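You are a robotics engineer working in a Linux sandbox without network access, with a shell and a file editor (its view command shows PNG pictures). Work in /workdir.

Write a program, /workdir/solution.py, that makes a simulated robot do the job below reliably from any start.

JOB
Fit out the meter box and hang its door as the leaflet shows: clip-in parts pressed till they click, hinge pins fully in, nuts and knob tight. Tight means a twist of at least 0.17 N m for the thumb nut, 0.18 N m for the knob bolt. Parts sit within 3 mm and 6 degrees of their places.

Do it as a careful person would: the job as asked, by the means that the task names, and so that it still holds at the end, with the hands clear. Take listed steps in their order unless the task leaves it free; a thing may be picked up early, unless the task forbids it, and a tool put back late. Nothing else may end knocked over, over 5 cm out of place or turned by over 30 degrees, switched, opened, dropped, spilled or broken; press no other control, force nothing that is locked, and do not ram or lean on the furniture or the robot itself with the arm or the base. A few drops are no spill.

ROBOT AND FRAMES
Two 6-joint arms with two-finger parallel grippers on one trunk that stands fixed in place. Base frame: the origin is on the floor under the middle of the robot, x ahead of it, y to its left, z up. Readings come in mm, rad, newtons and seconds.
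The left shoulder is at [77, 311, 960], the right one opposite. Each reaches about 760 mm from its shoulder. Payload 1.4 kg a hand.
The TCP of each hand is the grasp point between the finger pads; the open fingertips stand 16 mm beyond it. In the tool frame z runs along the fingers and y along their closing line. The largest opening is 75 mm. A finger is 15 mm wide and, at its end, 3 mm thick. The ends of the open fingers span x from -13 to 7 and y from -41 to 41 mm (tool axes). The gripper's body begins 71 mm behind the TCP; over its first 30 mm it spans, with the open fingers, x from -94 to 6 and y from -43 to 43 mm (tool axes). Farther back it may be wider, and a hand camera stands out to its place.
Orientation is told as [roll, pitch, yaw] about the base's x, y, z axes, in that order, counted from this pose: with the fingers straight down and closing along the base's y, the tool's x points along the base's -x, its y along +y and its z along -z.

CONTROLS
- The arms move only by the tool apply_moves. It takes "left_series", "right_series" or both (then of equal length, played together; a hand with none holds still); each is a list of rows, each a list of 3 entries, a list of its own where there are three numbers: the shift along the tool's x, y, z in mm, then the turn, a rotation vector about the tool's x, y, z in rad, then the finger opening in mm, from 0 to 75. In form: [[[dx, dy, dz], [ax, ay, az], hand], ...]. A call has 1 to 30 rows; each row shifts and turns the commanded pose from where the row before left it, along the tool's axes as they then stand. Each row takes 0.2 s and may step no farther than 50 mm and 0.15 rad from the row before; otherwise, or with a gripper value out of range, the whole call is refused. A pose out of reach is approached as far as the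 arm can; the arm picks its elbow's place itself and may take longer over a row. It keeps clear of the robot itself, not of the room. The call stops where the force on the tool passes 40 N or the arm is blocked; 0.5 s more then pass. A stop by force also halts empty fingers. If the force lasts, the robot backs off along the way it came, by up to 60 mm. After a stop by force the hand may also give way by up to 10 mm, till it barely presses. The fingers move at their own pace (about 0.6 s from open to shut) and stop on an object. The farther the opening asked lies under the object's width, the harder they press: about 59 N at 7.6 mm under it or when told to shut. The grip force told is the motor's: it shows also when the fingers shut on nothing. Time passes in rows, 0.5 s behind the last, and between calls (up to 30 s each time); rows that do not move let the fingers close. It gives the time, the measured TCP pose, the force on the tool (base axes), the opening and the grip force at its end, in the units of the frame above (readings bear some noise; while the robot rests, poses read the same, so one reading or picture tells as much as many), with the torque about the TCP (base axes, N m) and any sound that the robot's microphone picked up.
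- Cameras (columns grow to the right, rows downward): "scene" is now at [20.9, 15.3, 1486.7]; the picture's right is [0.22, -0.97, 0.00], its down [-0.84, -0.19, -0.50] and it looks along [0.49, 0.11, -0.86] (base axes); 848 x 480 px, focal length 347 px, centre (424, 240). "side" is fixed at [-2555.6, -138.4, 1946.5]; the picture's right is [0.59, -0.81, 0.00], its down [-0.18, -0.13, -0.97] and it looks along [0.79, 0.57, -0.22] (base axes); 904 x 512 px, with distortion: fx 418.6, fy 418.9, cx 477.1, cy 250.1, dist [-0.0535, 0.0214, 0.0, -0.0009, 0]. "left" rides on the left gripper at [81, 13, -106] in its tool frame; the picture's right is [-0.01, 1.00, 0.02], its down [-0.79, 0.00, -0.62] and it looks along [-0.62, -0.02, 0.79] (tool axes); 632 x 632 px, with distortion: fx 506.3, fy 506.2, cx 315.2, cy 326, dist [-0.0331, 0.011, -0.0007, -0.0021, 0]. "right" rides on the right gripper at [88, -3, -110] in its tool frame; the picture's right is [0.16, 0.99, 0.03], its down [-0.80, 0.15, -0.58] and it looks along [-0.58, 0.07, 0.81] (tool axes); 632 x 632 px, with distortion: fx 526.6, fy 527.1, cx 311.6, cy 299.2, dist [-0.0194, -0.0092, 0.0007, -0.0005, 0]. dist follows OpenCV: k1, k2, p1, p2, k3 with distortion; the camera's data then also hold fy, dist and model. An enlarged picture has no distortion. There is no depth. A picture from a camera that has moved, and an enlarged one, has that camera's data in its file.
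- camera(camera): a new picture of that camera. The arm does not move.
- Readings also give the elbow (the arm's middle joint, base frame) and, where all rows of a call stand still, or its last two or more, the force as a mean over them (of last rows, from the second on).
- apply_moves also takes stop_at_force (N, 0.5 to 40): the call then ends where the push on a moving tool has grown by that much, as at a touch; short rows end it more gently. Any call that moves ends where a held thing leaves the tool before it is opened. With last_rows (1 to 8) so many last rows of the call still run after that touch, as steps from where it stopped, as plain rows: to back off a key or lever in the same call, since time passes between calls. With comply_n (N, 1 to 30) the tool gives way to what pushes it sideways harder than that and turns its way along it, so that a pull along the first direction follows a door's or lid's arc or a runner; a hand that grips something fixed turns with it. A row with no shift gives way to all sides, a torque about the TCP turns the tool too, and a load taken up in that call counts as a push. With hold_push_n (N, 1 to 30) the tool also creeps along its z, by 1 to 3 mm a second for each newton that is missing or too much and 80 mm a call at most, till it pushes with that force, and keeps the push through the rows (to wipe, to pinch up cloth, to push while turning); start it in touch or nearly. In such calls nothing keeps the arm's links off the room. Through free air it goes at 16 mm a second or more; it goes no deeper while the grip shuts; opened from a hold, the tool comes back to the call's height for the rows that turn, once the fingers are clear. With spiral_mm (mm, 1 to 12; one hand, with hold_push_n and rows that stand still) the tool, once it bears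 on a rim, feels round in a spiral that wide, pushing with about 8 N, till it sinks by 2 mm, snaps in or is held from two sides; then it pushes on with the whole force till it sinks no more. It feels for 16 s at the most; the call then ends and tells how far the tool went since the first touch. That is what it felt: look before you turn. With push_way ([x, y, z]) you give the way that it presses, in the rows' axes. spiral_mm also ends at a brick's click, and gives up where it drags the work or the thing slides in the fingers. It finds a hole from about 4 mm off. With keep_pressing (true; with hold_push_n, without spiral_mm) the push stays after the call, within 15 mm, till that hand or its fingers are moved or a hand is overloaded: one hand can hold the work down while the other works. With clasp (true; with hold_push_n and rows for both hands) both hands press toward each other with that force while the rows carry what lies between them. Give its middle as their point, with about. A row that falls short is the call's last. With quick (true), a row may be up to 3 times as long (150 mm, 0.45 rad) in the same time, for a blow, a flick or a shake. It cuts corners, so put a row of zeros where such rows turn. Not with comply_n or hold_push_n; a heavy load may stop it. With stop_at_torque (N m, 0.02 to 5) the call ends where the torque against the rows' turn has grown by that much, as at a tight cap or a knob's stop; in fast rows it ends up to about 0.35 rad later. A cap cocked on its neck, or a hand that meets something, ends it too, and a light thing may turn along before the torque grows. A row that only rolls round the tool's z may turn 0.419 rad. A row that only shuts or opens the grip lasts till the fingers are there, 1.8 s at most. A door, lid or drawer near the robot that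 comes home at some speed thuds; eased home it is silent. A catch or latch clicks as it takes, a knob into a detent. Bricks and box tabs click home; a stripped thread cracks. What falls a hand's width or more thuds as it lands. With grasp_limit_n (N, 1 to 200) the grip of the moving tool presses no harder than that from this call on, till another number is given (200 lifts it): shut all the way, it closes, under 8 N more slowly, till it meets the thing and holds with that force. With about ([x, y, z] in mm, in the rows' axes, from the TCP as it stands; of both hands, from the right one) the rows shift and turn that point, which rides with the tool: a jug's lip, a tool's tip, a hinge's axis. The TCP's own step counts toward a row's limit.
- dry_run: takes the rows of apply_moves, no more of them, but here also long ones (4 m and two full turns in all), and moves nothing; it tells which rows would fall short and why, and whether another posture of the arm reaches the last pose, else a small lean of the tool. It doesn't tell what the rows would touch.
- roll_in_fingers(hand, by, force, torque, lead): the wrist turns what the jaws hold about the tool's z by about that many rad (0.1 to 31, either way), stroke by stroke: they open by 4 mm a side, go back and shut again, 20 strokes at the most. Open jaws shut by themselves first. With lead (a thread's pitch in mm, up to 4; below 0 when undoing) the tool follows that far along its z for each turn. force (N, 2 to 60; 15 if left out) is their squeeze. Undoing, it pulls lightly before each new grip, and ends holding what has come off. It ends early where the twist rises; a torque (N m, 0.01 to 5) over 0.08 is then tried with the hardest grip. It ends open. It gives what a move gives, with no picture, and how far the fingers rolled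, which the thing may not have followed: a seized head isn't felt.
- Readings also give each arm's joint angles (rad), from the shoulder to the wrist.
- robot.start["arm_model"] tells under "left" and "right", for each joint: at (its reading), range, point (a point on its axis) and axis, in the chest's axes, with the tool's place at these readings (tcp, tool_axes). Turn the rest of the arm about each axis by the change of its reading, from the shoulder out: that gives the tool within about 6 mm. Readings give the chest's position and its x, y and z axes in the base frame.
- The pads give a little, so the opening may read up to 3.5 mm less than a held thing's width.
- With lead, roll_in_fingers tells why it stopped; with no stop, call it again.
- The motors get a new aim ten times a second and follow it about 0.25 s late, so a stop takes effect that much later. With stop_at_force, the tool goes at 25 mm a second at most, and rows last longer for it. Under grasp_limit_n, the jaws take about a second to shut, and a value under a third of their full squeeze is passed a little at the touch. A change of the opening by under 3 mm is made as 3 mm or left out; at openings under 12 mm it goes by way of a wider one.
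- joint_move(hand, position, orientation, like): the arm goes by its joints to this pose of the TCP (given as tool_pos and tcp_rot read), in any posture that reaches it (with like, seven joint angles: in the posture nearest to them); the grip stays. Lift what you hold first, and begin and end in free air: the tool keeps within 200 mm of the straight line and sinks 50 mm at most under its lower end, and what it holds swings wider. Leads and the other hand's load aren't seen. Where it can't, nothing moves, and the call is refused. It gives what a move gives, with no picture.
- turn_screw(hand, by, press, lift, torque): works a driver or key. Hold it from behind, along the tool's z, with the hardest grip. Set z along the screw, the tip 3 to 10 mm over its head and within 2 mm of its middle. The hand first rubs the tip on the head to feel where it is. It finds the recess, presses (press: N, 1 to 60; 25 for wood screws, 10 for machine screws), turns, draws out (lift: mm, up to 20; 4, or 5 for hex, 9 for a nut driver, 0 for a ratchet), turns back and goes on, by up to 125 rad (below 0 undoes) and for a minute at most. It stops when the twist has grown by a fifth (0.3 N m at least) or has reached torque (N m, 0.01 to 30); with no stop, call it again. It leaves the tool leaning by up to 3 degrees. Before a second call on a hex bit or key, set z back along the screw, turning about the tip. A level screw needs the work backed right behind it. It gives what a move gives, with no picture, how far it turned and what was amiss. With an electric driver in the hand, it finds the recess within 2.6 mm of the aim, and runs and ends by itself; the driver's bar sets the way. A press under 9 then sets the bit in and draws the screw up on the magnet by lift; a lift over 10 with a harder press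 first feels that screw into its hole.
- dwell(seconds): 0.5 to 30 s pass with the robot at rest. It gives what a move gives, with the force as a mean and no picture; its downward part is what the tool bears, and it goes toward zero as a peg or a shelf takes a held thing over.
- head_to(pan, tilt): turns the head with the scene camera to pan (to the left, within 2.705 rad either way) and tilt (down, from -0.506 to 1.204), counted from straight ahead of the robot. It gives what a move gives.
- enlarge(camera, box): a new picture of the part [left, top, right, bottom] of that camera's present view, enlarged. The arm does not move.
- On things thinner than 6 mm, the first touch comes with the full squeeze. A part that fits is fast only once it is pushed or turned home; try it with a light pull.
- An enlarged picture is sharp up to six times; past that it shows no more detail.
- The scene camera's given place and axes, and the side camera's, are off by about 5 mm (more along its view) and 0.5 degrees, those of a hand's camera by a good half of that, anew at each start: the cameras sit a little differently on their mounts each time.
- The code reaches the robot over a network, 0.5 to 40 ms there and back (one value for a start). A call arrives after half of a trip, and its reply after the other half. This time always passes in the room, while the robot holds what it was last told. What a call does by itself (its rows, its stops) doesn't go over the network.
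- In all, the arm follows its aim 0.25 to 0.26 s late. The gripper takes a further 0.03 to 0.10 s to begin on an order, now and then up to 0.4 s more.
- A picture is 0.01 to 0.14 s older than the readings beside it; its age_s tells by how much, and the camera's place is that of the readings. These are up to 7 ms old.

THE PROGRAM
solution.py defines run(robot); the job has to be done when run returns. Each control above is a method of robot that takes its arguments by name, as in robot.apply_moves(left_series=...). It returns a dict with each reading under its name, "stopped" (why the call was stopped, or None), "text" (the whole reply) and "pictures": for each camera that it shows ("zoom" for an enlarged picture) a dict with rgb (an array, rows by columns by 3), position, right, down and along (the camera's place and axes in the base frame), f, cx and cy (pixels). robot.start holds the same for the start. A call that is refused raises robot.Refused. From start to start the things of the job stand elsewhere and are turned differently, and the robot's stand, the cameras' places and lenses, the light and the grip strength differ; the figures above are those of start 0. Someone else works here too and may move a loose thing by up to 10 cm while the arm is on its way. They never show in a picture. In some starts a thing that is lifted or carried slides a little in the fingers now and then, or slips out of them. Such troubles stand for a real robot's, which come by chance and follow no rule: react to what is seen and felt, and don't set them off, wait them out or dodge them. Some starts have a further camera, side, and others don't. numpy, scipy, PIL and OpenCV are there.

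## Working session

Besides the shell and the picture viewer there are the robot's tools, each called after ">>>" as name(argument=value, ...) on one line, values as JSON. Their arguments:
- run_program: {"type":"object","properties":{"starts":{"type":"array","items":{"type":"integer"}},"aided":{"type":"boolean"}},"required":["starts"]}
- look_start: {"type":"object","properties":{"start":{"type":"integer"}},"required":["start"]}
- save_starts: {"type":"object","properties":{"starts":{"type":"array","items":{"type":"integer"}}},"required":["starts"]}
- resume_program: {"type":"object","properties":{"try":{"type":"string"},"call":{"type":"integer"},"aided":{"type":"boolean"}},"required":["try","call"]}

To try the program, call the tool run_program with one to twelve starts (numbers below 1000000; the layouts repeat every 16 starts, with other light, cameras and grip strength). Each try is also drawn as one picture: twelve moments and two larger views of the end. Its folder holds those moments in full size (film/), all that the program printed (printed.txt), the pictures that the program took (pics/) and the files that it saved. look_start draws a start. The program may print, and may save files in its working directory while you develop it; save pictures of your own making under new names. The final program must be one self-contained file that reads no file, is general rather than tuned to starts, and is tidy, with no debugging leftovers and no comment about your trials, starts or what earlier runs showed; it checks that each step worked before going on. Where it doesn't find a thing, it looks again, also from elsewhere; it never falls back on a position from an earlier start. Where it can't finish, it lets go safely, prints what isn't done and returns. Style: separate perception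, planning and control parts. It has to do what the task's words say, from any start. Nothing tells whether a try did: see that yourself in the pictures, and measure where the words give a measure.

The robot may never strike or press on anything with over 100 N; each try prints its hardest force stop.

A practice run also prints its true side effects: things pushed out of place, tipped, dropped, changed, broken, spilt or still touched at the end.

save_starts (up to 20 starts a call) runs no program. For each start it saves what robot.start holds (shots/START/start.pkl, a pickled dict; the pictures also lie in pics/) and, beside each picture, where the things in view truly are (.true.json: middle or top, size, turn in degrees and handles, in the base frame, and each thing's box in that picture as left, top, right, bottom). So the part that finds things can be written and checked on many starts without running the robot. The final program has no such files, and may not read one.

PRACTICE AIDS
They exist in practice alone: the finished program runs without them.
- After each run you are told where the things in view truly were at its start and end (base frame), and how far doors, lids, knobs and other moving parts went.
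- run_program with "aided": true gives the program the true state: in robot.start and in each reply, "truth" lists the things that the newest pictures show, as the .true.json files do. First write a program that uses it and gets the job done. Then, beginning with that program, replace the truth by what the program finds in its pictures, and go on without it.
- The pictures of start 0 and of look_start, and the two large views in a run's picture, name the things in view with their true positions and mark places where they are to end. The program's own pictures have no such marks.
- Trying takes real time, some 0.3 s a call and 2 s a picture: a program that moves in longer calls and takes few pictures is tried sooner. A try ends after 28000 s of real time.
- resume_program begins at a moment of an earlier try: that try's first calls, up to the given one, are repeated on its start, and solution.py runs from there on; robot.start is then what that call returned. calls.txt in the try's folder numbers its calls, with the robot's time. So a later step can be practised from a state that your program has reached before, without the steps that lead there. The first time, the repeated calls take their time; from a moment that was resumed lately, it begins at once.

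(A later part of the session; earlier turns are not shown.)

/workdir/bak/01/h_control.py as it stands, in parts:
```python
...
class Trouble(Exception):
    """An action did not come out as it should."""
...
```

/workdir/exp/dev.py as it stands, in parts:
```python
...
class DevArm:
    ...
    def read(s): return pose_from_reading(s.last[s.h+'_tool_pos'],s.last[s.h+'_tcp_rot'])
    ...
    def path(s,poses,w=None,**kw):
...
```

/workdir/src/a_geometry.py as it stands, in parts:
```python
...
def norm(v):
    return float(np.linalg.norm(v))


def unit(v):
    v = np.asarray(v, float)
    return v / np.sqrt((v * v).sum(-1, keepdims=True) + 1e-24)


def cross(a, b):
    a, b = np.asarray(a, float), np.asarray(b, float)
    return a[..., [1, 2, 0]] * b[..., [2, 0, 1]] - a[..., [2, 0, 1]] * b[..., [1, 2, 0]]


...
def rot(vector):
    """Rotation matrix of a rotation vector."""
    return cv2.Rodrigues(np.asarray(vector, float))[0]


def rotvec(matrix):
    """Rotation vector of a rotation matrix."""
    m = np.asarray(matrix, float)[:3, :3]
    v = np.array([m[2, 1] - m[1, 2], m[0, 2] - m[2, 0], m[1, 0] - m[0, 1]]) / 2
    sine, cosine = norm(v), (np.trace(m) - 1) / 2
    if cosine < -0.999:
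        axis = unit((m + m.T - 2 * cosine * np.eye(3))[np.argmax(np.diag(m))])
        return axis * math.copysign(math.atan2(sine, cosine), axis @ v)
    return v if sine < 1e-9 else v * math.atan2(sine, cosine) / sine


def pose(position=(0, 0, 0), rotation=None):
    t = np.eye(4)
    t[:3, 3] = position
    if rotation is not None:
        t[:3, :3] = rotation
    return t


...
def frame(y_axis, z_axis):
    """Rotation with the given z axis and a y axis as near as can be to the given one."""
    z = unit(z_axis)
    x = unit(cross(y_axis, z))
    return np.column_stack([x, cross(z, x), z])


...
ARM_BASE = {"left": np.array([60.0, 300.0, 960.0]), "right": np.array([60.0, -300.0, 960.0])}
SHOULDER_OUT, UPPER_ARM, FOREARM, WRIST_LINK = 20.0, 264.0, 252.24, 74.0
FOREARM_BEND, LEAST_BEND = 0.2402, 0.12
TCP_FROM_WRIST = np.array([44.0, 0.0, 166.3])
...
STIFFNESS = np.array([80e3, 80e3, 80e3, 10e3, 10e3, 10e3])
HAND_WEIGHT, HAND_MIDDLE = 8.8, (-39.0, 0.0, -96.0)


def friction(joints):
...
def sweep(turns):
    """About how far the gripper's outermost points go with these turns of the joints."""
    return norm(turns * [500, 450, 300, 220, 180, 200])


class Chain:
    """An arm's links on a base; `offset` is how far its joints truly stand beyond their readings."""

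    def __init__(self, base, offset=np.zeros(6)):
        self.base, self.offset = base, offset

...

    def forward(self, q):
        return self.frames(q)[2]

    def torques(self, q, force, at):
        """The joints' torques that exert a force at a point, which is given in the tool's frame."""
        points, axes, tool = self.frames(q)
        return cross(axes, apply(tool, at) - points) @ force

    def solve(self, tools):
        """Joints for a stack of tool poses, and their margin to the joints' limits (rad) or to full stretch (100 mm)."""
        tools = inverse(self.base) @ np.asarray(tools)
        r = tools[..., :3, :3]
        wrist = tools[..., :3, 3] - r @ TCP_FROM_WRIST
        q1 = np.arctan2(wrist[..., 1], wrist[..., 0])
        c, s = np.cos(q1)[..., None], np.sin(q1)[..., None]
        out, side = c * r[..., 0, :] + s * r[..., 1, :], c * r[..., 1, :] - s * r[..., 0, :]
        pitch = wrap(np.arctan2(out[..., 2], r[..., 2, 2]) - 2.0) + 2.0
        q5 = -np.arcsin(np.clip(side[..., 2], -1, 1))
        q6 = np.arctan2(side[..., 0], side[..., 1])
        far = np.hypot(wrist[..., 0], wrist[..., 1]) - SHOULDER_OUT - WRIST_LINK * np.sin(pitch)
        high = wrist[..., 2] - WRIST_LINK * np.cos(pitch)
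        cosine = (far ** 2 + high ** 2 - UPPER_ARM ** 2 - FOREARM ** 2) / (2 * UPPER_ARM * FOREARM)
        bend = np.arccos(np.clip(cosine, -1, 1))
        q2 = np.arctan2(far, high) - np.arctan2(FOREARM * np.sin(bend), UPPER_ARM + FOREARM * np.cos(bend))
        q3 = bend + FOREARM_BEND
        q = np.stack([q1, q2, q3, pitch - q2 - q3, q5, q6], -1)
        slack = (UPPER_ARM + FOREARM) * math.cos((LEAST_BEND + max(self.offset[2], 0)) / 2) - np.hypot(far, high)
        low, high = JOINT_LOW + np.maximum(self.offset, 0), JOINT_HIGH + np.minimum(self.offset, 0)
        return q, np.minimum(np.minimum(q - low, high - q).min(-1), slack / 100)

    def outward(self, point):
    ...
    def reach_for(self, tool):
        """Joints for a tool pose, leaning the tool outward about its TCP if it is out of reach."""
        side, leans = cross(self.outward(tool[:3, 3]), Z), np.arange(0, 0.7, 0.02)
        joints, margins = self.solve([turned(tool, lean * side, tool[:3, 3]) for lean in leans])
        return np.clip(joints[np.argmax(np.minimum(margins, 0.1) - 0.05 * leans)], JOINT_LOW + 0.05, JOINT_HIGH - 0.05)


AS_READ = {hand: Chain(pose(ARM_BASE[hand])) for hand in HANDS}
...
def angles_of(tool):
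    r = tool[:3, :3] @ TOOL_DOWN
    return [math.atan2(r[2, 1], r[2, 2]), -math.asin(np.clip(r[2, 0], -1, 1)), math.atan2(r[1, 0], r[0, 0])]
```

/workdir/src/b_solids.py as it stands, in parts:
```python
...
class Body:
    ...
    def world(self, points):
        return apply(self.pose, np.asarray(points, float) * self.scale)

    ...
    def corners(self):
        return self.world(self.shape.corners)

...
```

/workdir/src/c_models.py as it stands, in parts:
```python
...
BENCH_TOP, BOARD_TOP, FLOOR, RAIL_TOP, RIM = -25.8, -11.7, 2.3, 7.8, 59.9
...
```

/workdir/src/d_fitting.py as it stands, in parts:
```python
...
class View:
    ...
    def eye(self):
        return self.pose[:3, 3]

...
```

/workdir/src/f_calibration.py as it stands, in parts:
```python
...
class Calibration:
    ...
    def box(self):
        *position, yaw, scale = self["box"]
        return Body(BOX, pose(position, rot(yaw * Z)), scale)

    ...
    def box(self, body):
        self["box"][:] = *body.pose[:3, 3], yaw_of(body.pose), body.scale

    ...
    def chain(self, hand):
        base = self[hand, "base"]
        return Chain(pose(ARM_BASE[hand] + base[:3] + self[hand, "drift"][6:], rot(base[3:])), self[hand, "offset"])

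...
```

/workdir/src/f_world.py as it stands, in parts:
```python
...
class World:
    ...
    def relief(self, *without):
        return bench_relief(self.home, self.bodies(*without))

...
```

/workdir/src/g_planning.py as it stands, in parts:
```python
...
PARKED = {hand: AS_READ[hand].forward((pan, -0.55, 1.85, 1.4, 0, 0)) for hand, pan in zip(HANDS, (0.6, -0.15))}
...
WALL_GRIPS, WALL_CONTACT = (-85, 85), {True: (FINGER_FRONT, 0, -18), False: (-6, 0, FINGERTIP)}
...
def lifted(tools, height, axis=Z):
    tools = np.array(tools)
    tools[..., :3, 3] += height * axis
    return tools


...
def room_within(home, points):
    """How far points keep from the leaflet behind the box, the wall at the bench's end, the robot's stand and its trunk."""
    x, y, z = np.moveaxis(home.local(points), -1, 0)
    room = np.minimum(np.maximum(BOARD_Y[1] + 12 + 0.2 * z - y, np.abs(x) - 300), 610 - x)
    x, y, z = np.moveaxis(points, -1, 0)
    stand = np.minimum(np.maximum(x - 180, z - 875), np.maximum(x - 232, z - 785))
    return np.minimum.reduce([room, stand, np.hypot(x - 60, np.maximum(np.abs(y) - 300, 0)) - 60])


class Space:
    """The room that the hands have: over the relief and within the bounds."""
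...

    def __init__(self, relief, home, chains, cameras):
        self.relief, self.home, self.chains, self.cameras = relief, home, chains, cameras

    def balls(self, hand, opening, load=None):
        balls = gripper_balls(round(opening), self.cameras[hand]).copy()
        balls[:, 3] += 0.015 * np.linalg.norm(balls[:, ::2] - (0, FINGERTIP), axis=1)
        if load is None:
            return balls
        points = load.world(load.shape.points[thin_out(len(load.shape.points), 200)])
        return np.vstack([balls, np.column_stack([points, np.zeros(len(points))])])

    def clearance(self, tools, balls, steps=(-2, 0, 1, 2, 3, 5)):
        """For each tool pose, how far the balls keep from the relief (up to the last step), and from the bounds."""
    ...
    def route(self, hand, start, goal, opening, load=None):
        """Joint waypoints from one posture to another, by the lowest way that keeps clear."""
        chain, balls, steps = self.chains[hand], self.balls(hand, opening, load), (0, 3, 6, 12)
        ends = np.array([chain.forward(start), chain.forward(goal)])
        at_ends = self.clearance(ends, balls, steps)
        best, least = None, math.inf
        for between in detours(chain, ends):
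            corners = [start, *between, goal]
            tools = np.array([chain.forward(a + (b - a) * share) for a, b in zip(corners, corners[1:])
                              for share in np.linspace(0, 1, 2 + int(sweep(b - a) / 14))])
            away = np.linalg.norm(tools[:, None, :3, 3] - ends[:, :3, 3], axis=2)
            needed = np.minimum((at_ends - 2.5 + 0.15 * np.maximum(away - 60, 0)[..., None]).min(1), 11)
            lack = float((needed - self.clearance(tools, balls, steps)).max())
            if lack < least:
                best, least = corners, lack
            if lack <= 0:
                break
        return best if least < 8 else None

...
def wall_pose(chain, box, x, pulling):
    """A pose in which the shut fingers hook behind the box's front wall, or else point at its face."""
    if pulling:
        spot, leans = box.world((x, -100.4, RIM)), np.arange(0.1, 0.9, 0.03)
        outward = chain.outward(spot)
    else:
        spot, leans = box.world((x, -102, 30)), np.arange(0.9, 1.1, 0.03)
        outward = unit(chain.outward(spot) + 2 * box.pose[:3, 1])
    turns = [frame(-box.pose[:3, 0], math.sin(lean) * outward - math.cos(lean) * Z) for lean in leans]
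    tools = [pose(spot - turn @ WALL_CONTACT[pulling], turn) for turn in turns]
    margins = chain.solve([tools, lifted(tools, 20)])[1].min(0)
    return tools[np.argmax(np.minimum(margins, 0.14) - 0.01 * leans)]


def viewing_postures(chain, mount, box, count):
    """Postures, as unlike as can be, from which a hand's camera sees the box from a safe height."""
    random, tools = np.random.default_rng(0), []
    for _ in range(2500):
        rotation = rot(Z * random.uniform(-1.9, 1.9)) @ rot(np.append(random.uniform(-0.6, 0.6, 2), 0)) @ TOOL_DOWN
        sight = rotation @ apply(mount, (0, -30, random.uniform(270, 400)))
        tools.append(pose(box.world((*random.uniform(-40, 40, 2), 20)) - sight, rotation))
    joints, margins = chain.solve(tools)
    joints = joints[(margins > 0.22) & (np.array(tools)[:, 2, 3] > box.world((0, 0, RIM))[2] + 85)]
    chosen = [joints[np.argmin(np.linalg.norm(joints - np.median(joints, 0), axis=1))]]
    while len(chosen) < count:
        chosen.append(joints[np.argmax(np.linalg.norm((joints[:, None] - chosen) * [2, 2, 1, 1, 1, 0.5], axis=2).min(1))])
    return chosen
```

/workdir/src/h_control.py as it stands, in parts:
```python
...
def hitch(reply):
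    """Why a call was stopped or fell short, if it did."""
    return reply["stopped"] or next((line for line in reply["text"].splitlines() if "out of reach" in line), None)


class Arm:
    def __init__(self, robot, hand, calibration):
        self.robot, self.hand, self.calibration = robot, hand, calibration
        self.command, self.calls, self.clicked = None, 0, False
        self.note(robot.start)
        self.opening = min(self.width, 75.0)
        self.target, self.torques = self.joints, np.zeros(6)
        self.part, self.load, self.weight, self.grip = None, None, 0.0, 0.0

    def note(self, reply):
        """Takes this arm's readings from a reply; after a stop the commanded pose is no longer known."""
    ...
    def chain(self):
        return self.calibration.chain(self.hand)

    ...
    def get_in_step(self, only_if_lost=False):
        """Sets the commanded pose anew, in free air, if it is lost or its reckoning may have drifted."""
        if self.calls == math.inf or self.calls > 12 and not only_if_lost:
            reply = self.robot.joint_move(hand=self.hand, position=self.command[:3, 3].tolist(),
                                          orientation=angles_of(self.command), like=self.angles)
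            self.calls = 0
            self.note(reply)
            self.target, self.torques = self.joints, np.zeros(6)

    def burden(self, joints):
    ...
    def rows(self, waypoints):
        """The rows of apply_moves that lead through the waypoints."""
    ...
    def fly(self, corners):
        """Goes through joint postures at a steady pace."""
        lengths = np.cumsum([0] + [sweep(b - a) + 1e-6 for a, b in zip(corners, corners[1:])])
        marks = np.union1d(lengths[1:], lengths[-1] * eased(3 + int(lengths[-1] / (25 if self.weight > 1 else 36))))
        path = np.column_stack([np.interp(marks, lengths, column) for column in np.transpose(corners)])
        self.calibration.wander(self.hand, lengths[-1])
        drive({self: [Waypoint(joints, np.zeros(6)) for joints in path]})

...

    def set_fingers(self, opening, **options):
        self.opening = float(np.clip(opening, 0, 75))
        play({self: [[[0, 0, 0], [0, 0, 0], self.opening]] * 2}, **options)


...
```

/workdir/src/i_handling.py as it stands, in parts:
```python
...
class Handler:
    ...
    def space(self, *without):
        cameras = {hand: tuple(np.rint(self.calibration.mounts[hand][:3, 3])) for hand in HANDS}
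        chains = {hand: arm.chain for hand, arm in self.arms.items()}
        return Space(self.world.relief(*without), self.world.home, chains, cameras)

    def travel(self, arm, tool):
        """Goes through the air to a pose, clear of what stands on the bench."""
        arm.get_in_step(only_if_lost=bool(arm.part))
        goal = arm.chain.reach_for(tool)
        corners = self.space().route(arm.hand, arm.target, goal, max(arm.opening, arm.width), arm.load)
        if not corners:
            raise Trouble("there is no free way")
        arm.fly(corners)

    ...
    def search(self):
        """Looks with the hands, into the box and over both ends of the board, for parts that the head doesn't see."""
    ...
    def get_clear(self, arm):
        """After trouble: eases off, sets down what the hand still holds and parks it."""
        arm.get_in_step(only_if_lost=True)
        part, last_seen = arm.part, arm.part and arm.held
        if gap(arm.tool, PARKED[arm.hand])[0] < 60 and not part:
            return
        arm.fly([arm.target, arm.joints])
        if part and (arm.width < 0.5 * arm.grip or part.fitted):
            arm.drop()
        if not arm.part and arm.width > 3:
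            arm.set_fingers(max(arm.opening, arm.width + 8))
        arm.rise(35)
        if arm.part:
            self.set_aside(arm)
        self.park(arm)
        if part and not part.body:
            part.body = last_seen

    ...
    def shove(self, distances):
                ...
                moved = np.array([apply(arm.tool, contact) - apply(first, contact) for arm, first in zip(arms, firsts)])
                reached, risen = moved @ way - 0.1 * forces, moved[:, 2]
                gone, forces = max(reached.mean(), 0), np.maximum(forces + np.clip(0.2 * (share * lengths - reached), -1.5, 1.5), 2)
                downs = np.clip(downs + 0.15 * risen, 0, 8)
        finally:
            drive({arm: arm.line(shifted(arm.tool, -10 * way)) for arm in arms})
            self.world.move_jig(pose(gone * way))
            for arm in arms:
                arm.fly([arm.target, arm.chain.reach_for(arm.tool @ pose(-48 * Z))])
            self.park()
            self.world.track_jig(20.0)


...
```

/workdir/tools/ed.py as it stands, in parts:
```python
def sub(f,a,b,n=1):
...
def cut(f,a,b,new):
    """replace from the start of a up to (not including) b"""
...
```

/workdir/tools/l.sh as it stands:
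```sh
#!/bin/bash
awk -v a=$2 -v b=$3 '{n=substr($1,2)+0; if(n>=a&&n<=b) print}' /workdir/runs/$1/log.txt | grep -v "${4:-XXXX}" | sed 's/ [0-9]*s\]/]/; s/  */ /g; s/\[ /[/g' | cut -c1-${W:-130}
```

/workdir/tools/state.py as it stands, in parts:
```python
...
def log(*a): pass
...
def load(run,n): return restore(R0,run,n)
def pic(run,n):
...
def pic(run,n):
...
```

View /tmp/s.png

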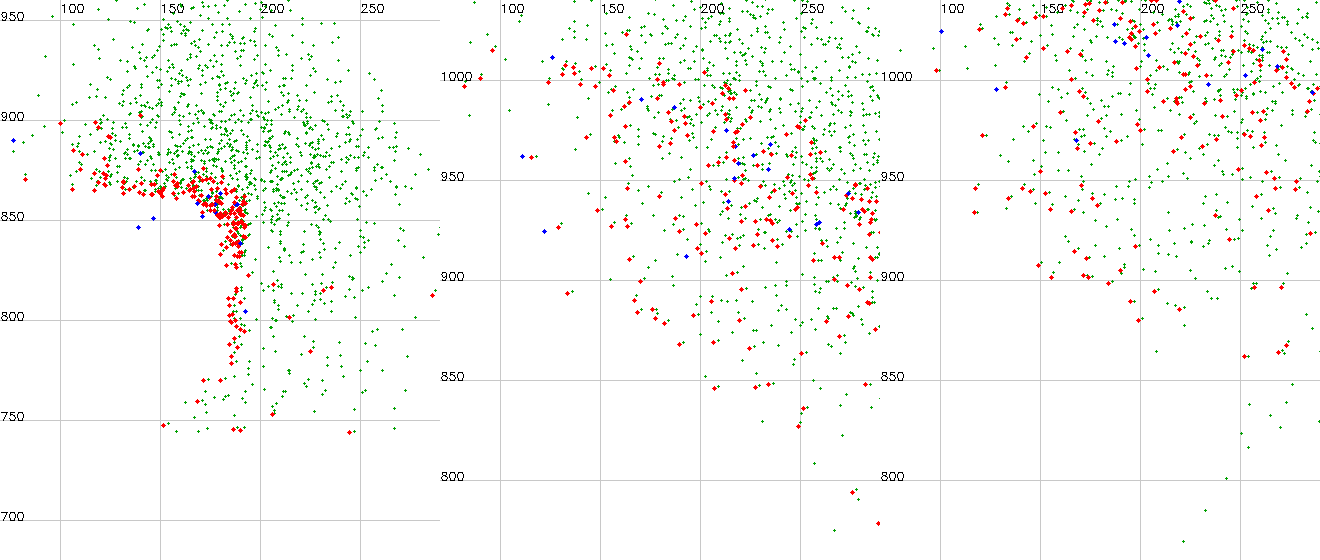

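```bash
cd /workdir/tools && export OMP_NUM_THREADS=1 && cat > /tmp/p1.py <<'EOF'
from ed import *
f='src/a_geometry.py'
sub(f,'''def rotvec(matrix):''','''def spin(axis, angles):
    """Rotation matrices about a unit axis, for one angle or a stack of them."""
    k, angles = cross(np.eye(3), axis), np.asarray(angles)[..., None, None]
    return np.eye(3) + np.sin(angles) * k + (1 - np.cos(angles)) * (k @ k)


def rotvec(matrix):''')
sub(f,'''HAND_WEIGHT, HAND_MIDDLE = 8.8, (-39.0, 0.0, -96.0)
''','''HAND_WEIGHT, HAND_MIDDLE = 8.8, (-39.0, 0.0, -96.0)
DECK_EDGE, DECK_BERTHS = (165.0, 845.0), (58.0, 48.0, 29.0)
''')
cut(f,'''    def __init__(self, base, offset''','''    def forward''','''    def __init__(self, base, offset=np.zeros(6), camera=(88, 0, -110)):
        self.base, self.offset, self.camera = base, offset, camera

    def frames(self, q):
        """For a posture, or a stack of them: a point on each joint's axis, these axes, and the tool's pose."""
        q1, q2, q3, q4, q5, q6 = np.moveaxis(q, -1, 0)
        plane = self.base[:3, :3] @ spin(Z, q1)
        upper, fore, wrist = plane @ spin(Y, [q2, q2 + q3 - FOREARM_BEND, q2 + q3 + q4])
        hand, (out, side, up) = wrist @ spin(X, q5) @ spin(Z, q6), np.moveaxis(plane, -1, 0)
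        links = 0 * up, SHOULDER_OUT * out, UPPER_ARM * upper @ Z, FOREARM * fore @ Z, WRIST_LINK * wrist @ Z, 0 * up
        points, tool = self.base[:3, 3] + np.cumsum(np.stack(links, -2), -2), np.zeros(q1.shape + (4, 4))
        tool[..., :3, :3], tool[..., :3, 3], tool[..., 3, 3] = hand, points[..., -1, :] + hand @ TCP_FROM_WRIST, 1
        return points, np.stack([up, side, side, side, wrist @ X, hand @ Z], -2), tool

    def deck_room(self, q):
        """How much nearer to its deck the robot, which goes by the readings, lets the wrist's motors and the camera come."""
        points, _, tool = self.frames(q - self.offset)
        points[..., 5, :] = tool[..., :3, :3] @ self.camera + tool[..., :3, 3]
        beyond = points[..., 3:, ::2] - DECK_EDGE
        return (np.linalg.norm(np.maximum(beyond, 0), axis=-1) + np.minimum(beyond.max(-1), 0) - DECK_BERTHS).min(-1)

''')
sub(f,'''"""Joints for a stack of tool poses, and their margin to the joints' limits (rad) or to full stretch (100 mm)."""''','''"""Joints for a stack of tool poses, and their margin to the joints' limits (rad), to full stretch or the deck (dm)."""''')
sub(f,'''        return q, np.minimum(np.minimum(q - low, high - q).min(-1), slack / 100)
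''','''        margin = np.array(np.minimum(np.minimum(q - low, high - q).min(-1), slack / 100))
        near = (margin > 0) & (wrist[..., 0] < 300)
        if near.any():
            margin[near] = np.minimum(margin[near], self.deck_room(q[near]) / 100)
        return q, margin
''')
sub('src/f_calibration.py','''        base = self[hand, "base"]
        return Chain(pose(ARM_BASE[hand] + base[:3] + self[hand, "drift"][6:], rot(base[3:])), self[hand, "offset"])''','''        base = pose(ARM_BASE[hand] + self[hand, "base"][:3] + self[hand, "drift"][6:], rot(self[hand, "base"][3:]))
        return Chain(base, self[hand, "offset"], tuple(np.rint(self.mounts[hand][:3, 3])))''')
f='src/g_planning.py'
sub(f,'''    stand = np.minimum(np.maximum(x - 180, z - 875), np.maximum(x - 232, z - 785))
    return np.minimum.reduce([room, stand,''','''    return np.minimum.reduce([room, np.maximum(x - 175, z - 860),''')
sub(f,"the robot's stand and its trunk","the robot's deck and its trunk")
sub(f,'''    def __init__(self, relief, home, chains, cameras):
        self.relief, self.home, self.chains, self.cameras = relief, home, chains, cameras
''','''    def __init__(self, relief, home, chains):
        self.relief, self.home, self.chains = relief, home, chains
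''')
sub(f,'self.cameras[hand]','self.chains[hand].camera',2)
sub(f,'''            tools = np.array([chain.forward(a + (b - a) * share) for a, b in zip(corners, corners[1:])
                              for share in np.linspace(0, 1, 2 + int(sweep(b - a) / 14))])
''','''            path = np.vstack([np.linspace(a, b, 2 + int(sweep(b - a) / 14)) for a, b in zip(corners, corners[1:])])
            tools, deck_room = chain.forward(path), chain.deck_room(path)
''')
sub(f,'''            lack = float((needed - self.clearance(tools, balls, steps)).max())
''','''            lack = max((needed - self.clearance(tools, balls, steps)).max(), min(*deck_room[[0, -1]], 16) - 2 - deck_room.min())
''')
cut(f,'''    if pulling:
        spot, leans''','''def viewing_postures''','''    spot = box.world((x, -100.4, RIM) if pulling else (x, -102, 30))
    outward = unit(chain.outward(spot) + (0 if pulling else 2) * box.pose[:3, 1])
    angles = np.array(list(itertools.product(np.arange(0.1, 0.9, 0.03), [0]) if pulling
                           else itertools.product(np.arange(0.9, 1.1, 0.03), np.arange(0, 0.7, 0.1))))
    turns = [rot(math.copysign(slant, x) * Z) @ frame(-box.pose[:3, 0], math.sin(lean) * outward - math.cos(lean) * Z)
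             for lean, slant in angles]
    tools = [pose(spot - turn @ WALL_CONTACT[pulling], turn) for turn in turns]
    margins = chain.solve([tools, lifted(tools, 20)])[1].min(0)
    return tools[np.argmax(np.minimum(margins, 0.14) - 0.01 * angles.sum(1))]


''')
f='src/i_handling.py'
cut(f,'''        cameras = {hand: tuple''','''    def travel''','''        return Space(self.world.relief(*without), self.world.home, {hand: arm.chain for hand, arm in self.arms.items()})

''')
sub(f,'arm.chain.reach_for(arm.tool @ pose(-48 * Z))','arm.chain.reach_for(lifted(arm.tool @ pose(-12 * Z), 42))')
sub(f,'''        arm.fly([arm.target, arm.joints])
        if part''','''        if arm.torques.any():
            arm.fly([arm.target, arm.joints])
        if part''')
f='src/h_control.py'
sub(f,'''        if self.calls == math.inf or self.calls > 12 and not only_if_lost:
            reply = self.robot.joint_move(hand=self.hand, position=self.command[:3, 3].tolist(),
                                          orientation=angles_of(self.command), like=self.angles)
            self.calls = 0
            self.note(reply)
''','''        if self.calls == math.inf or self.calls > 12 and not only_if_lost:
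            with contextlib.suppress(self.robot.Refused):
                reply = self.robot.joint_move(hand=self.hand, position=self.command[:3, 3].tolist(),
                                              orientation=angles_of(self.command), like=self.angles)
                self.calls = 0
                self.note(reply)
''')
cut(f,'''    def set_fingers''',None,'''    def set_fingers(self, opening):
        self.opening = float(np.clip(opening, 0, 75))
        reply = self.robot.apply_moves(**{self.hand + "_series": self.rest(2)})
        self.note(reply)
        self.get_in_step(only_if_lost=True)
        if reply["stopped"]:
            raise Trouble(reply["stopped"])

    def rest(self, count):
        return [[[0, 0, 0], [0, 0, 0], self.opening]] * count


def drive(paths):
    """Takes one arm, or both together, through waypoints."""
    series, robot = {arm: arm.rows(path) for arm, path in paths.items()}, next(iter(paths)).robot
    count = max(len(rows) for rows in series.values())
    series = {arm.hand + "_series": rows + arm.rest(count - len(rows)) for arm, rows in series.items()}
    for first in range(0, count, 30):
        reply = robot.apply_moves(**{name: rows[first:first + 30] for name, rows in series.items()})
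        for arm in paths:
            arm.note(reply)
            if hitch(reply):
                arm.target, arm.torques = arm.joints, np.zeros(6)
        if hitch(reply):
            raise Trouble(hitch(reply))
''')
EOF
python3 -c "import sys; sys.path.insert(0,'.'); exec(open('/tmp/p1.py').read())"; grep -n "Space(" *.py; python3 - <<'EOF'
import sys; sys.path.insert(0,'/workdir/tools')
from state import *
ns={}; exec(open('/workdir/bak/35/a_geometry.py').read(),ns)
b=pose((60,300,960),rot([.01,.02,.03])); q=np.array([.3,.5,1.2,.4,-.5,.7])
print([np.abs(x-y).max() for x,y in zip(Chain(b).frames(q),ns['Chain'](b).frames(q))],Chain(b).solve(Chain(b).forward(q)),Chain(b).frames(np.array([q,q]))[2].shape,AS_READ['left'].solve(PARKED['left']),AS_READ['right'].solve(PARKED['right']))
d=pickle.load(open('/workdir/runs/041_start23/log.pkl','rb')); e=[]
for h,q,m,t in d:
    k=re.search(r'\(row (\d+): ([^;]*)',t)
    if k and 'body' in k.group(2) and int(k.group(1))>7: e.append(Chain(pose(ARM_BASE[h]),camera=m[:3,3]).deck_room(q[int(k.group(1))-7]))
print(np.percentile(e,[0,10,50,80,90,93,96,100]))
EOF
cat ../src/e_recognise.py
```

```text
d_plan.py:13:        rel=bench_relief(home,jig0+[q.body for q in parts if q is not p]); P=Planner(p.kind,s,Space(rel,home,AS_READ,cams)); o+=' '+p.kind.name.split()[-1][:2]+':'
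d_plan.py:25:        rel=bench_relief(home,jig+[q.body for q in parts if q is not p]); sp=Space(rel,home,AS_READ,cams); P=Planner(kind,s,sp)
d_plan2.py:8:    P=Planner(kind,s,Space(Relief(box.world((0,0,BENCH_TOP))[2],B),home,cams),offs); o=f'{n:2d} box{T[:2,3].round()} at{p.body.pose[:2,3].round()} yaw{wrap(yaw_of(p.body.pose)-yaw_of(T))/DEG:5.0f} '
[np.float64(0.0), np.float64(1.1102230246251565e-16), np.float64(1.1102230246251565e-16)] (array([ 0.3,  0.5,  1.2,  0.4, -0.5,  0.7]), array(0.57)) (2, 4, 4) (array([ 0.6 , -0.55,  1.85,  1.4 ,  0.  ,  0.  ]), array(0.13)) (array([-0.15, -0.55,  1.85,  1.4 , -0.  , -0.  ]), array(0.13))
[-44.77 -15.25  -8.37  -4.02  -0.23   7.26  16.21  34.54]


# ======================================================================================
# Perception, part 2: finding the loose parts by colour and outline.
# ======================================================================================

SMALL = 62.0
LOOK_ALIKE = {"black": ("black", "grey", "iron", "hole", "ink"), "grey": ("black", "grey", "iron", "hole", "ink", "steel"),
              "white": ("white", "ivory", "steel"), "steel": ("white", "ivory", "steel")}


def ramp(value, none, full):
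    return np.clip((value - none) / (full - none), 0, 1)


def surroundings(values):
    """The median over a wide area round each pixel, for values between -3 and 3."""
    levels = np.clip(128 + 40 * values[::4, ::4], 0, 255).astype(np.uint8)
    return (cv2.resize(cv2.medianBlur(levels, 31), values.shape[::-1]).astype(np.float32) - 128) / 40


def colour_maps(view, grey):
    """For each of the kit's colours, how well each pixel has it; `grey` is how steel looks."""
    red, green, blue = cv2.split(np.log((view.rgb + np.float32(8)) / (grey + 8).astype(np.float32)))
    redness, yellowness, light = red - green, green - blue, green - surroundings(green)
    tint, golden = np.hypot(redness, yellowness), yellowness - np.maximum(surroundings(yellowness), 0.25)
    glint = ramp(light, 0.25, 0.5) * ramp(green, 0.5, 0.7) * ramp(yellowness, 0.1, 0.2)
    maps = {"black": ramp(light, -0.25, -0.55) * ramp(tint, 0.28, 0.14),
            "grey": ramp(tint, 0.24, 0.13) * ramp(light, 0.4, 0.1),
            "white": ramp(tint, 0.2, 0.11) * ramp(green, -0.5, 0.2),
            "steel": ramp(tint, 0.2, 0.11) * ramp(green, -1.0, -0.3),
            "green": ramp(redness, -0.15, -0.35),
            "yellow": ramp(golden, 0.25, 0.5) * ramp(green, -0.6, 0.0),
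            "brass": np.maximum(ramp(golden, 0.1, 0.3) * ramp(redness, -0.15, 0.0), glint),
            "brown": ramp(redness, 0.15, 0.28) * ramp(green, -0.25, -0.5)}
    return {**maps, "ivory": maps["white"], "iron": maps["black"]}


def silhouette(view, bodies):
    mask = np.zeros(view.size[::-1], np.uint8)
    for _, corners in layers(bodies):
        paint(mask, view.project(corners), 1)
    return mask


Guess = collections.namedtuple("Guess", "score body leaning doubt")


def best_first(guesses):
    return sorted(guesses, key=lambda guess: -guess.score)


class Finder:
    """Looks for parts in one view; `home` is where the box first stood on the bench."""

    def __init__(self, view, box, home, grey):
        self.view, self.box, self.home, self.ground = view, box, home, None
        self.coarse, self.coarser = view.reduced(2), view.reduced(6)
        self.colours = colour_maps(self.coarse, grey)

    def find(self, kind, count, known, ground, earlier=()):
        """The best guesses, new or earlier ones, for up to `count` parts of a kind that lie on a relief."""
        self.ground = ground
        guesses = [guess for site in self._sites(kind, 2 * count + 7, known) for guess in self._guesses(kind, site)]
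        guesses = best_first(guesses)[:8 + 6 * count]
        guesses = [self.refine(kind, guess, known) for guess in guesses if guess.score > 0.35 * guesses[0].score]
        found = []
        for guess in best_first([*guesses, *earlier]):
            if len(found) < count and self._covered(guess.body, [other.body for other in found]) < 0.3:
                found.append(guess)
        return found

    def refine(self, kind, guess, known):
        """Fits a guess to the sharp picture, keeping it on the ground."""
        body = guess.body
        turn = min(2.5 / body.radius, 0.14)
        lean = max(turn, 0.1 * (not kind.large)) if guess.leaning else 0.004
        near = [other for other in known if other.distance(body.middle) < body.radius + 40]
        for share in (1.0, 0.3):
            fit = align([self.view], [body], share * spread([1.5, 1.5, 0.5], [lean, lean, turn]), None, near, 40)
            body = self._settled(body.at(fit.motion @ body.pose))
        score = fit.score * self._size_credit(body) * self._colour_share(kind, body, near)
        return guess._replace(score=score - guess.doubt - 0.12 * self._topples(body), body=body)

    def recheck(self, kind, body, known):
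        """The guess that a part is still where it was; this is taken as sure if it would be hidden there."""
        turn = min(1.5 / body.radius, 0.08)
        doubt = spread([2.0, 2.0, 0.5], 0) + spread(0, [turn, turn, 0.25 if kind.round else turn], body.pose)
        fit = align([self.view], [body], doubt, None, known, 60)
        score = fit.score * (0.8 + 0.3 * self._colour_share(kind, body.at(fit.motion @ body.pose)))
        spin = pose(rotation=rot(Z * (fit.twist[3:] @ body.pose[:3, 2]) * kind.round))
        return Guess(1.0 if fit.samples < 25 else score * ramp(norm(fit.twist[:3]), 12, 4), body.at(body.pose @ spin), False, 0)

    def _bench_mask(self, beyond):
        """Which pixels of the coarse view show the board or the bench, up to some way beyond the board's back."""
        pixels = np.moveaxis(np.indices(self.coarser.size[::-1])[::-1], 0, -1)
        points = self.coarser.at_height(pixels.reshape(-1, 2), self.box.world((0, 0, BOARD_TOP))[2])
        mask = np.zeros(len(points), bool)
        for body, half, front in ((self.box, BOARD_X[1] + 15, BOARD_Y[0] - 15), (self.home, BENCH_HALF, BENCH_FRONT - 10)):
            x, y, _ = body.local(points).T
            mask |= (np.abs(x) < half) & (y > front) & (y < BOARD_Y[1] + beyond)
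        for body in self.view.blockers:
            mask &= ~body.hides(points, self.view.eye)
        return cv2.resize(mask.reshape(pixels.shape[:2]).astype(np.float32), self.coarse.size.tolist())

    def _sites(self, kind, count, known):
        """Pixels about which there is much of the kind's colour, and no known thing to account for it."""
        view, free = self.coarse, self._bench_mask(60 * kind.large)
        alike = LOOK_ALIKE.get(kind.colour, (kind.colour,))
        for item, corners in layers([body for body in known if body.radius > SMALL], True):
            if item.colour != "wood":
                paint(free, view.project(corners), 0.3 * (item.colour not in alike))
        free *= 1 - cv2.dilate(silhouette(view, [body for body in known if body.radius <= SMALL]), None)
        middle = view.at_height(view.size * [0.5, 0.4], self.box.pose[2, 3])
        size = np.sort(kind.shape.high - kind.shape.low)[1] * self.box.scale * view.pixels_per_mm(middle)
        amount = self.colours[kind.colour] * free
        amount = cv2.blur(cv2.blur(amount, (int(size),) * 2), (7, 7)) - 0.6 * cv2.blur(amount, (int(3 * size),) * 2)
        enough = max(0.04, 0.2 * amount.max())
        for _ in range(count):
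            _, most, _, site = cv2.minMaxLoc(amount)
            if most > enough:
                yield np.array(site, float)
                cv2.circle(amount, site, int(0.7 * size), 0.0, -1)

    def _guesses(self, kind, site):
        """The likeliest few ways in which a part might lie at a site."""
        view = self.coarser if kind.large else self.coarse
        spot = self.coarse.at_height(site, self.box.pose[2, 3] - 4)
        radius = kind.shape.radius * self.box.scale

        def attempt(middle, rotation, reach, leaning, doubt):
            body = Body(kind.shape, pose(middle - rotation @ kind.shape.centroid * self.box.scale, rotation), self.box.scale)
            score, body = slide(view, body, math.ceil(reach * view.pixels_per_mm(spot)))
            return Guess(score * self._size_credit(body) - doubt / 2, body, leaning, doubt)

        guesses = best_first(attempt(spot, rotation, 5 + 0.3 * radius, leaning, doubt)
                             for rotation, leaning, doubt in self._attitudes(kind, spot, radius))
        best = [guess for guess in guesses if not guess.leaning][:4]
        for guess in [guess for guess in guesses if guess.leaning][:3]:
            for turn in itertools.product((0.25, 0.25, 0.12), (X, -X, Y, -Y, Z, -Z)):
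                rotation = rot(turn[0] * turn[1] * (0.2 if kind.large else 1)) @ guess.body.pose[:3, :3]
                guess = best_first([guess, attempt(guess.body.world(kind.shape.centroid), rotation, 3, True, guess.doubt)])[0]
            best.append(guess)
        return [guess._replace(score=guess.score * self._colour_share(kind, guess.body)) for guess in best]

    def _attitudes(self, kind, spot, radius):
        """Each way of lying flat, and of leaning where the ground has a step, with how unlikely it is."""
        ring = circle(1.0, 0.0, sides=48)
        heights = self.ground.height(spot + (radius + 12) * ring)
        axis = cross(unit((heights - heights.mean()) @ ring), Z)
        leans = (0.0, *kind.leans) if np.ptp(heights) > 5 else (0.0,)
        steps = 2 * round(min(max(0.9 * radius, 18), 72) / 2)
        for lean, (rank, rest) in itertools.product(leans, enumerate(kind.rests)):
            folds = len(kind.alike) if abs(rest[2, 2]) > 0.9 else 1
            doubt = 0.04 * (lean != 0) + 0.06 * (rank > 1 and not kind.round)
            for step in range(1 if folds >= 12 else math.ceil(steps / folds)):
                yield rot(lean * axis) @ rot(Z * 2 * math.pi * step / steps) @ rest, lean != 0, doubt

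    def _settled(self, body):
        """The body moved along its line of sight to the lowest place where it is not sunk in the ground."""
        ray = body.middle - self.view.eye
        points = body.world(body.shape.points[thin_out(len(body.shape.points), 300)])
        shifts = np.arange(body.corners[:, 2].min() - self.ground.bench, -110, -0.5)[:, None] * ray / -ray[2]
        moved = points + shifts[:, None]
        sunk = (self.ground.height(moved, -2) - moved[..., 2]).max(1)
        first = np.argmax(sunk < 0.5)
        return body.at(shifted(body.pose, shifts[first] + np.clip(sunk[first], 0, 0.5) * ray / ray[2]))

    def _topples(self, body):
        """From 0, where the body's middle lies over what bears it, to 1, where it lies well outside."""
        points = body.world(body.shape.points)
        gaps = points[:, 2] - self.ground.height(points, 2)
        feet = cv2.convexHull(points[gaps < max(gaps.min(), 0) + 2, :2].astype(np.float32))
        return float(ramp(-cv2.pointPolygonTest(feet, body.world(body.shape.centroid)[:2].tolist(), True), 1, 3))

    def _size_credit(self, body):
        """Favours a guess that accounts for more of the picture."""
        _, width, length = np.sort(body.shape.high - body.shape.low) * body.scale * self.view.pixels_per_mm(body.middle)
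        return min(self.view.area(body) / (width * length), 1.0) ** 0.3

    def _patch(self, body):
        """The window of the coarse view round a body, and its corner."""
        pixels = self.coarse.project(body.corners)
        low = np.clip(pixels.min(0) - 6, 0, self.coarse.size - 2).astype(int)
        high = np.clip(pixels.max(0) + 7, low + 1, self.coarse.size).astype(int)
        return (slice(low[1], high[1]), slice(low[0], high[0])), low

    def _colour_share(self, kind, body, others=()):
        """How well the colours bear a guess out: right ones inside, others round it, shade in holes, no second part."""
        window, corner = self._patch(body)
        names, light = ["outside", "any", "hole", *self.colours], self.coarse.rgb[window][..., 1] + 8.0
        labels = np.zeros(light.shape, np.uint8)
        for item, corners in layers([body], True):
            if isinstance(item, Piece) or body.pose[:3, :3] @ item.normal @ (self.view.eye - corners[0]) > 0:
                paint(labels, self.coarse.project(corners) - corner, names.index(item.colour) if item.colour in names else 1)
        right = sum(self.colours[names[k]][window][labels == k].sum() for k in np.unique(labels) if k > 2)
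        ring = (cv2.dilate(labels, None, iterations=4) > 0) & (cv2.dilate(labels, None) == 0)
        spill = self.colours[kind.colour][window][ring].sum() / max(ring.sum(), 1)
        glare = light[labels == 2].mean() / light[labels > 0].mean() if kind.round and (labels == 2).any() else 0
        taken = self._covered(body, [other for other in others if other.radius <= SMALL])
        return float(ramp(right / max((labels > 2).sum(), 1), 0, 0.65) * (1 - 0.7 * spill) * ramp(taken, 0.7, 0.25)
                     * (1 - 0.4 * ramp(glare, 0.98, 1.12)))

    def _covered(self, body, others):
        if not others:
            return 0.0
        own = silhouette(self.coarse, [body])
        return np.count_nonzero(own & silhouette(self.coarse, others)) / max(np.count_nonzero(own), 1)
```

```bash
cd /workdir/tools && sed -i 's/AS_READ,cams)/AS_READ)/' d_plan.py; ./l.sh 039_start19 262 345 "sight\|load\|jig" | cut -c1-110; echo; ./l.sh 039_start19 686 730 "sight\|load\|jig\|off" | cut -c1-110; echo; ./l.sh 039_start19 1312 1381 "sight\|jig" | cut -c1-110; ls ../runs/039_start19/dbg | awk -F_ '$1>1300'
```

```text
[264] home [0.7 1.3 -0.9]
[265] part earth grommet 0.78 n130 [0.2 0.6 0.9] [0.3 -0.2 -0.1]
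[268] pick earth grommet left 19.7 reads 17.9 lean 0 grip 56.0 tip [0.8 1.4 7.5] plan [0. 0. 9.2]
[269] NOTE stopped in row 30 (left hand): the held thing left the tool; the commanded pose is now the measured
[269] TROUBLE stopped in row 30 (left hand): the held thing left the tool; the commanded pose is now the measu
[269] one persist:2340 carry_out:2380 fit:2402 clip_in:2445 offers:2424 hover:2132 travel:2075 fly:1998 drive:
[291] recheck earth grommet [442. 173. 811.] 0.06 0.07 n130 [-1.3 -0.3 -0.1] [0.1 -0.3 1.3]
[291] find earth grommet [(0.25, array([451., 159., 767.]))]
[291] find earth grommet [(0.25, array([451., 159., 767.]))]
[291] survey missing ['earth grommet']
[293] find earth grommet [(0.14, array([453., 157., 770.]))]
[295] find earth grommet []
[297] find earth grommet [(0.24, array([452., 161., 768.]))]
[299] find earth grommet []
[301] find earth grommet []
[303] find earth grommet []
[304] TROUBLE left hand out of reach, approached as far as the arm can: row 13 (row 13: the arm would meet the
[304] ot's body; short by 11.0 mm and 0.087 rad) <module>:75 run:2618 run:2537 persist:2339 recover:2351 look_
[307] find earth grommet []
[312] find earth grommet []
[314] find earth grommet []
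[316] find earth grommet []
[318] find earth grommet [(0.5, array([449., 159., 769.]))]
[323] part earth grommet 0.56 n142 [0.3 0.6 1. ] [0.4 0.5 2.6]
[326] home [-0.5 -0. -0.2]
[327] part earth grommet 0.53 n145 [-0.1 0.8 1.1] [0.1 0.1 -0.1]
[330] pick earth grommet left 19.7 reads 18.7 lean 15 grip 56.3 tip [4.8 -1.4 10.7] plan [1.9 -0.5 9.2]
[332] off [1.3 1. 28.8] [-0.3 0.2 -0.1] lean 0
[333] NOTE stopped in row 6 (left hand): the force on the tool passed its limit at 40 N (the readings are from
[333] TROUBLE stopped in row 6 (left hand): the force on the tool passed its limit at 40 N (the readings are f
[333] after the stop); the commanded pose is now the measured one carry_out:2380 fit:2400 fetch:2392 bring:223

[711] recheck thumb nut [515. -254. 753.] 0.03 0.04 n102 [-0.6 -1.3 0. ] [0.8 -1. -1.4]
[711] find thumb nut [(0.75, array([497., 43., 775.]))]
[711] survey missing []
[713] part thumb nut 0.49 n106 [1.9 -0.7 2.1] [0.5 -2.1 -3. ]
[720] home [1. 2.8 -0.3]
[721] part thumb nut 0.40 n106 [0.2 -0.4 1.6] [-0.5 -0.9 -4.3]
[724] pick thumb nut left 21.1 reads 19.2 lean 25 grip 56.4 tip [1.6 0.7 5.7] plan [1.5 -0. 6.6]
[730] misfit [-3.8 7.7]

[1312] push 6 [-0.6 -0.3 -0.4] [-5.2, 3.1, 5.8]
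[1315] CHECKPOINT terminal cover 2708s real 99s cpu
[1319] part case door 0.74 n313 [0.5 0.2 0.7] [-0. 0.1 -0.1]
[1322] home [-1.1 0.4 0.2]
[1323] part case door 0.71 n264 [-0.1 0.7 0.2] [-0. -0.2 -0. ]
[1326] load 0.66 n296 [-0.5 -0.5 -0.4] [0. -0.2 -0.2] w 11.1
[1326] pick case door left 9.4 reads 11.1 lean 15 grip 56.3 tip [2.4 -11.8 23.4] plan [2.6 -11.3 25.3]
[1327] NOTE stopped in row 22 (left hand): the held thing left the tool; the commanded pose is now the measure
[1327] TROUBLE stopped in row 22 (left hand): the held thing left the tool; the commanded pose is now the meas
[1327] one persist:2340 carry_out:2380 fit:2402 bed_down:2469 offers:2424 hover:2132 travel:2075 fly:1998 driv
[1349] recheck case door [513. 340. 923.] 0.03 0.03 n500 [-0.8 -0.7 -0.1] [-0.1 0. 0.1]
[1349] find case door [(0.18, array([548., 395., 791.]))]
[1349] find case door [(0.18, array([548., 395., 791.]))]
[1349] survey missing ['case door']
[1351] find case door [(0.03, array([530., 183., 811.]))]
[1353] find case door [(0.04, array([1073., 558., 752.]))]
[1355] find case door [(0.05, array([592., 218., 814.]))]
[1357] find case door [(-0.07, array([554., 314., 820.]))]
[1359] find case door [(0.03, array([341., 650., 765.]))]
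[1361] find case door [(0.04, array([1178., 516., 752.]))]
[1362] TROUBLE left hand out of reach, approached as far as the arm can: row 13 (row 13: the arm would meet th
[1362] ot's body; short by 12.0 mm and 0.087 rad) <module>:75 run:2618 run:2537 persist:2339 recover:2351 look
[1365] find case door [(-0.03, array([545., 388., 787.]))]
[1370] find case door [(0.0, array([901., 478., 752.]))]
[1372] find case door [(0.05, array([566., 119., 808.]))]
[1374] find case door [(0.05, array([509., 225., 802.]))]
[1376] find case door [(0.08, array([760., 411., 760.]))]
[1378] find case door [(-0.04, array([410., -36., 779.]))]
[1380] find case door [(0.07, array([889., -86., 752.]))]
[1381] TROUBLE right hand out of reach, approached as far as the arm can: row 16 (row 16: the arm would meet t
[1381] bot's body; short by 8.0 mm and 0.07 rad) <module>:75 run:2618 run:2537 persist:2339 recover:2351 look_
1303_load_terminal_cover.jpg
1306_load_terminal_cover.jpg
1308_load_terminal_cover.jpg
1310_load_terminal_cover.jpg
1319_part_case_door.jpg
1323_part_case_door.jpg
1326_load_case_door.jpg
1349_survey.jpg
```

```bash
cd /workdir/tools && export OMP_NUM_THREADS=1 && cat dbg2.py; cat > tr.py <<'EOF'
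"""tr.py RUN name lo hi: truth changes"""
import pickle,sys
f=open(f'/workdir/runs/{sys.argv[1]}/truth.pkl','rb'); last=None
try:
    while 1:
        n,t=pickle.load(f)
        if int(sys.argv[3])<=n<=int(sys.argv[4]):
            c=[([round(v) for v in x['centre']],round(x['yaw']),round(x['tilt'])) for x in t if sys.argv[2] in x['name']]
            if c and c!=last: print(n,c); last=c
except EOFError: pass
EOF
python3 tr.py 039_start19 earth 260 360; python3 tr.py 039_start19 door 1320 1381; python3 - <<'EOF'
import sys; sys.path.insert(0,'/workdir/tools')
from state import *
r='039_start19'
a=cv2.imread(f'/workdir/runs/{r}/dbg/1349_survey.jpg'); print(a.shape)
ims=[cv2.resize(pic(r,n)['rgb'][:,:,::-1],(420,420),interpolation=cv2.INTER_AREA) for n in (318,332,1357)]
a=cv2.resize(a,(1260,int(a.shape[0]*1260/a.shape[1])),interpolation=cv2.INTER_AREA)
cv2.imwrite('/tmp/s.jpg',np.vstack([a,np.hstack(ims)]))
EOF
```

```text
import sys,glob,cv2,os
from sheet import sheet
# dbg2.py COLS SIZE RUN:n,n,n ...
cols,size=int(sys.argv[1]),int(sys.argv[2]); F=[]
for a in sys.argv[3:]:
    run,ns=a.split(':')
    for n in ns.split(','): F+=sorted(glob.glob(f'/workdir/runs/{run}/dbg/{int(n):04d}*.jpg'))[:1]
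ims=[cv2.imread(f)[:,:,::-1] for f in F]; ims=[cv2.resize(i,None,fx=size/i.shape[1],fy=size/i.shape[1],interpolation=cv2.INTER_AREA) for i in ims]
sheet(ims,cols,'/tmp/s.jpg',[os.path.basename(f)[:-4] for f in F])
260 [([362, 76, 754], 48, 0)]
266 [([361, 76, 754], 48, 0)]
267 [([361, 78, 782], 48, 0)]
269 [([449, 164, 769], -141, 90)]
270 [([449, 164, 770], -141, 90)]
328 [([447, 163, 770], -141, 90)]
329 [([447, 161, 796], -142, 90)]
331 [([364, 226, 782], 150, 90)]
333 [([362, 226, 756], 150, 90)]
336 [([362, 228, 791], 150, 90)]
337 [([363, 226, 781], 150, 90)]
338 [([361, 228, 756], 150, 89)]
339 [([361, 227, 756], 150, 90)]
1320 [([539, 428, 766], 95, 0)]
1324 [([538, 427, 766], 95, 0)]
1325 [([536, 428, 791], 95, 0)]
1327 [([538, 396, 803], 134, 13)]
1328 [([538, 396, 802], 134, 13)]
(714, 1688, 3)
```

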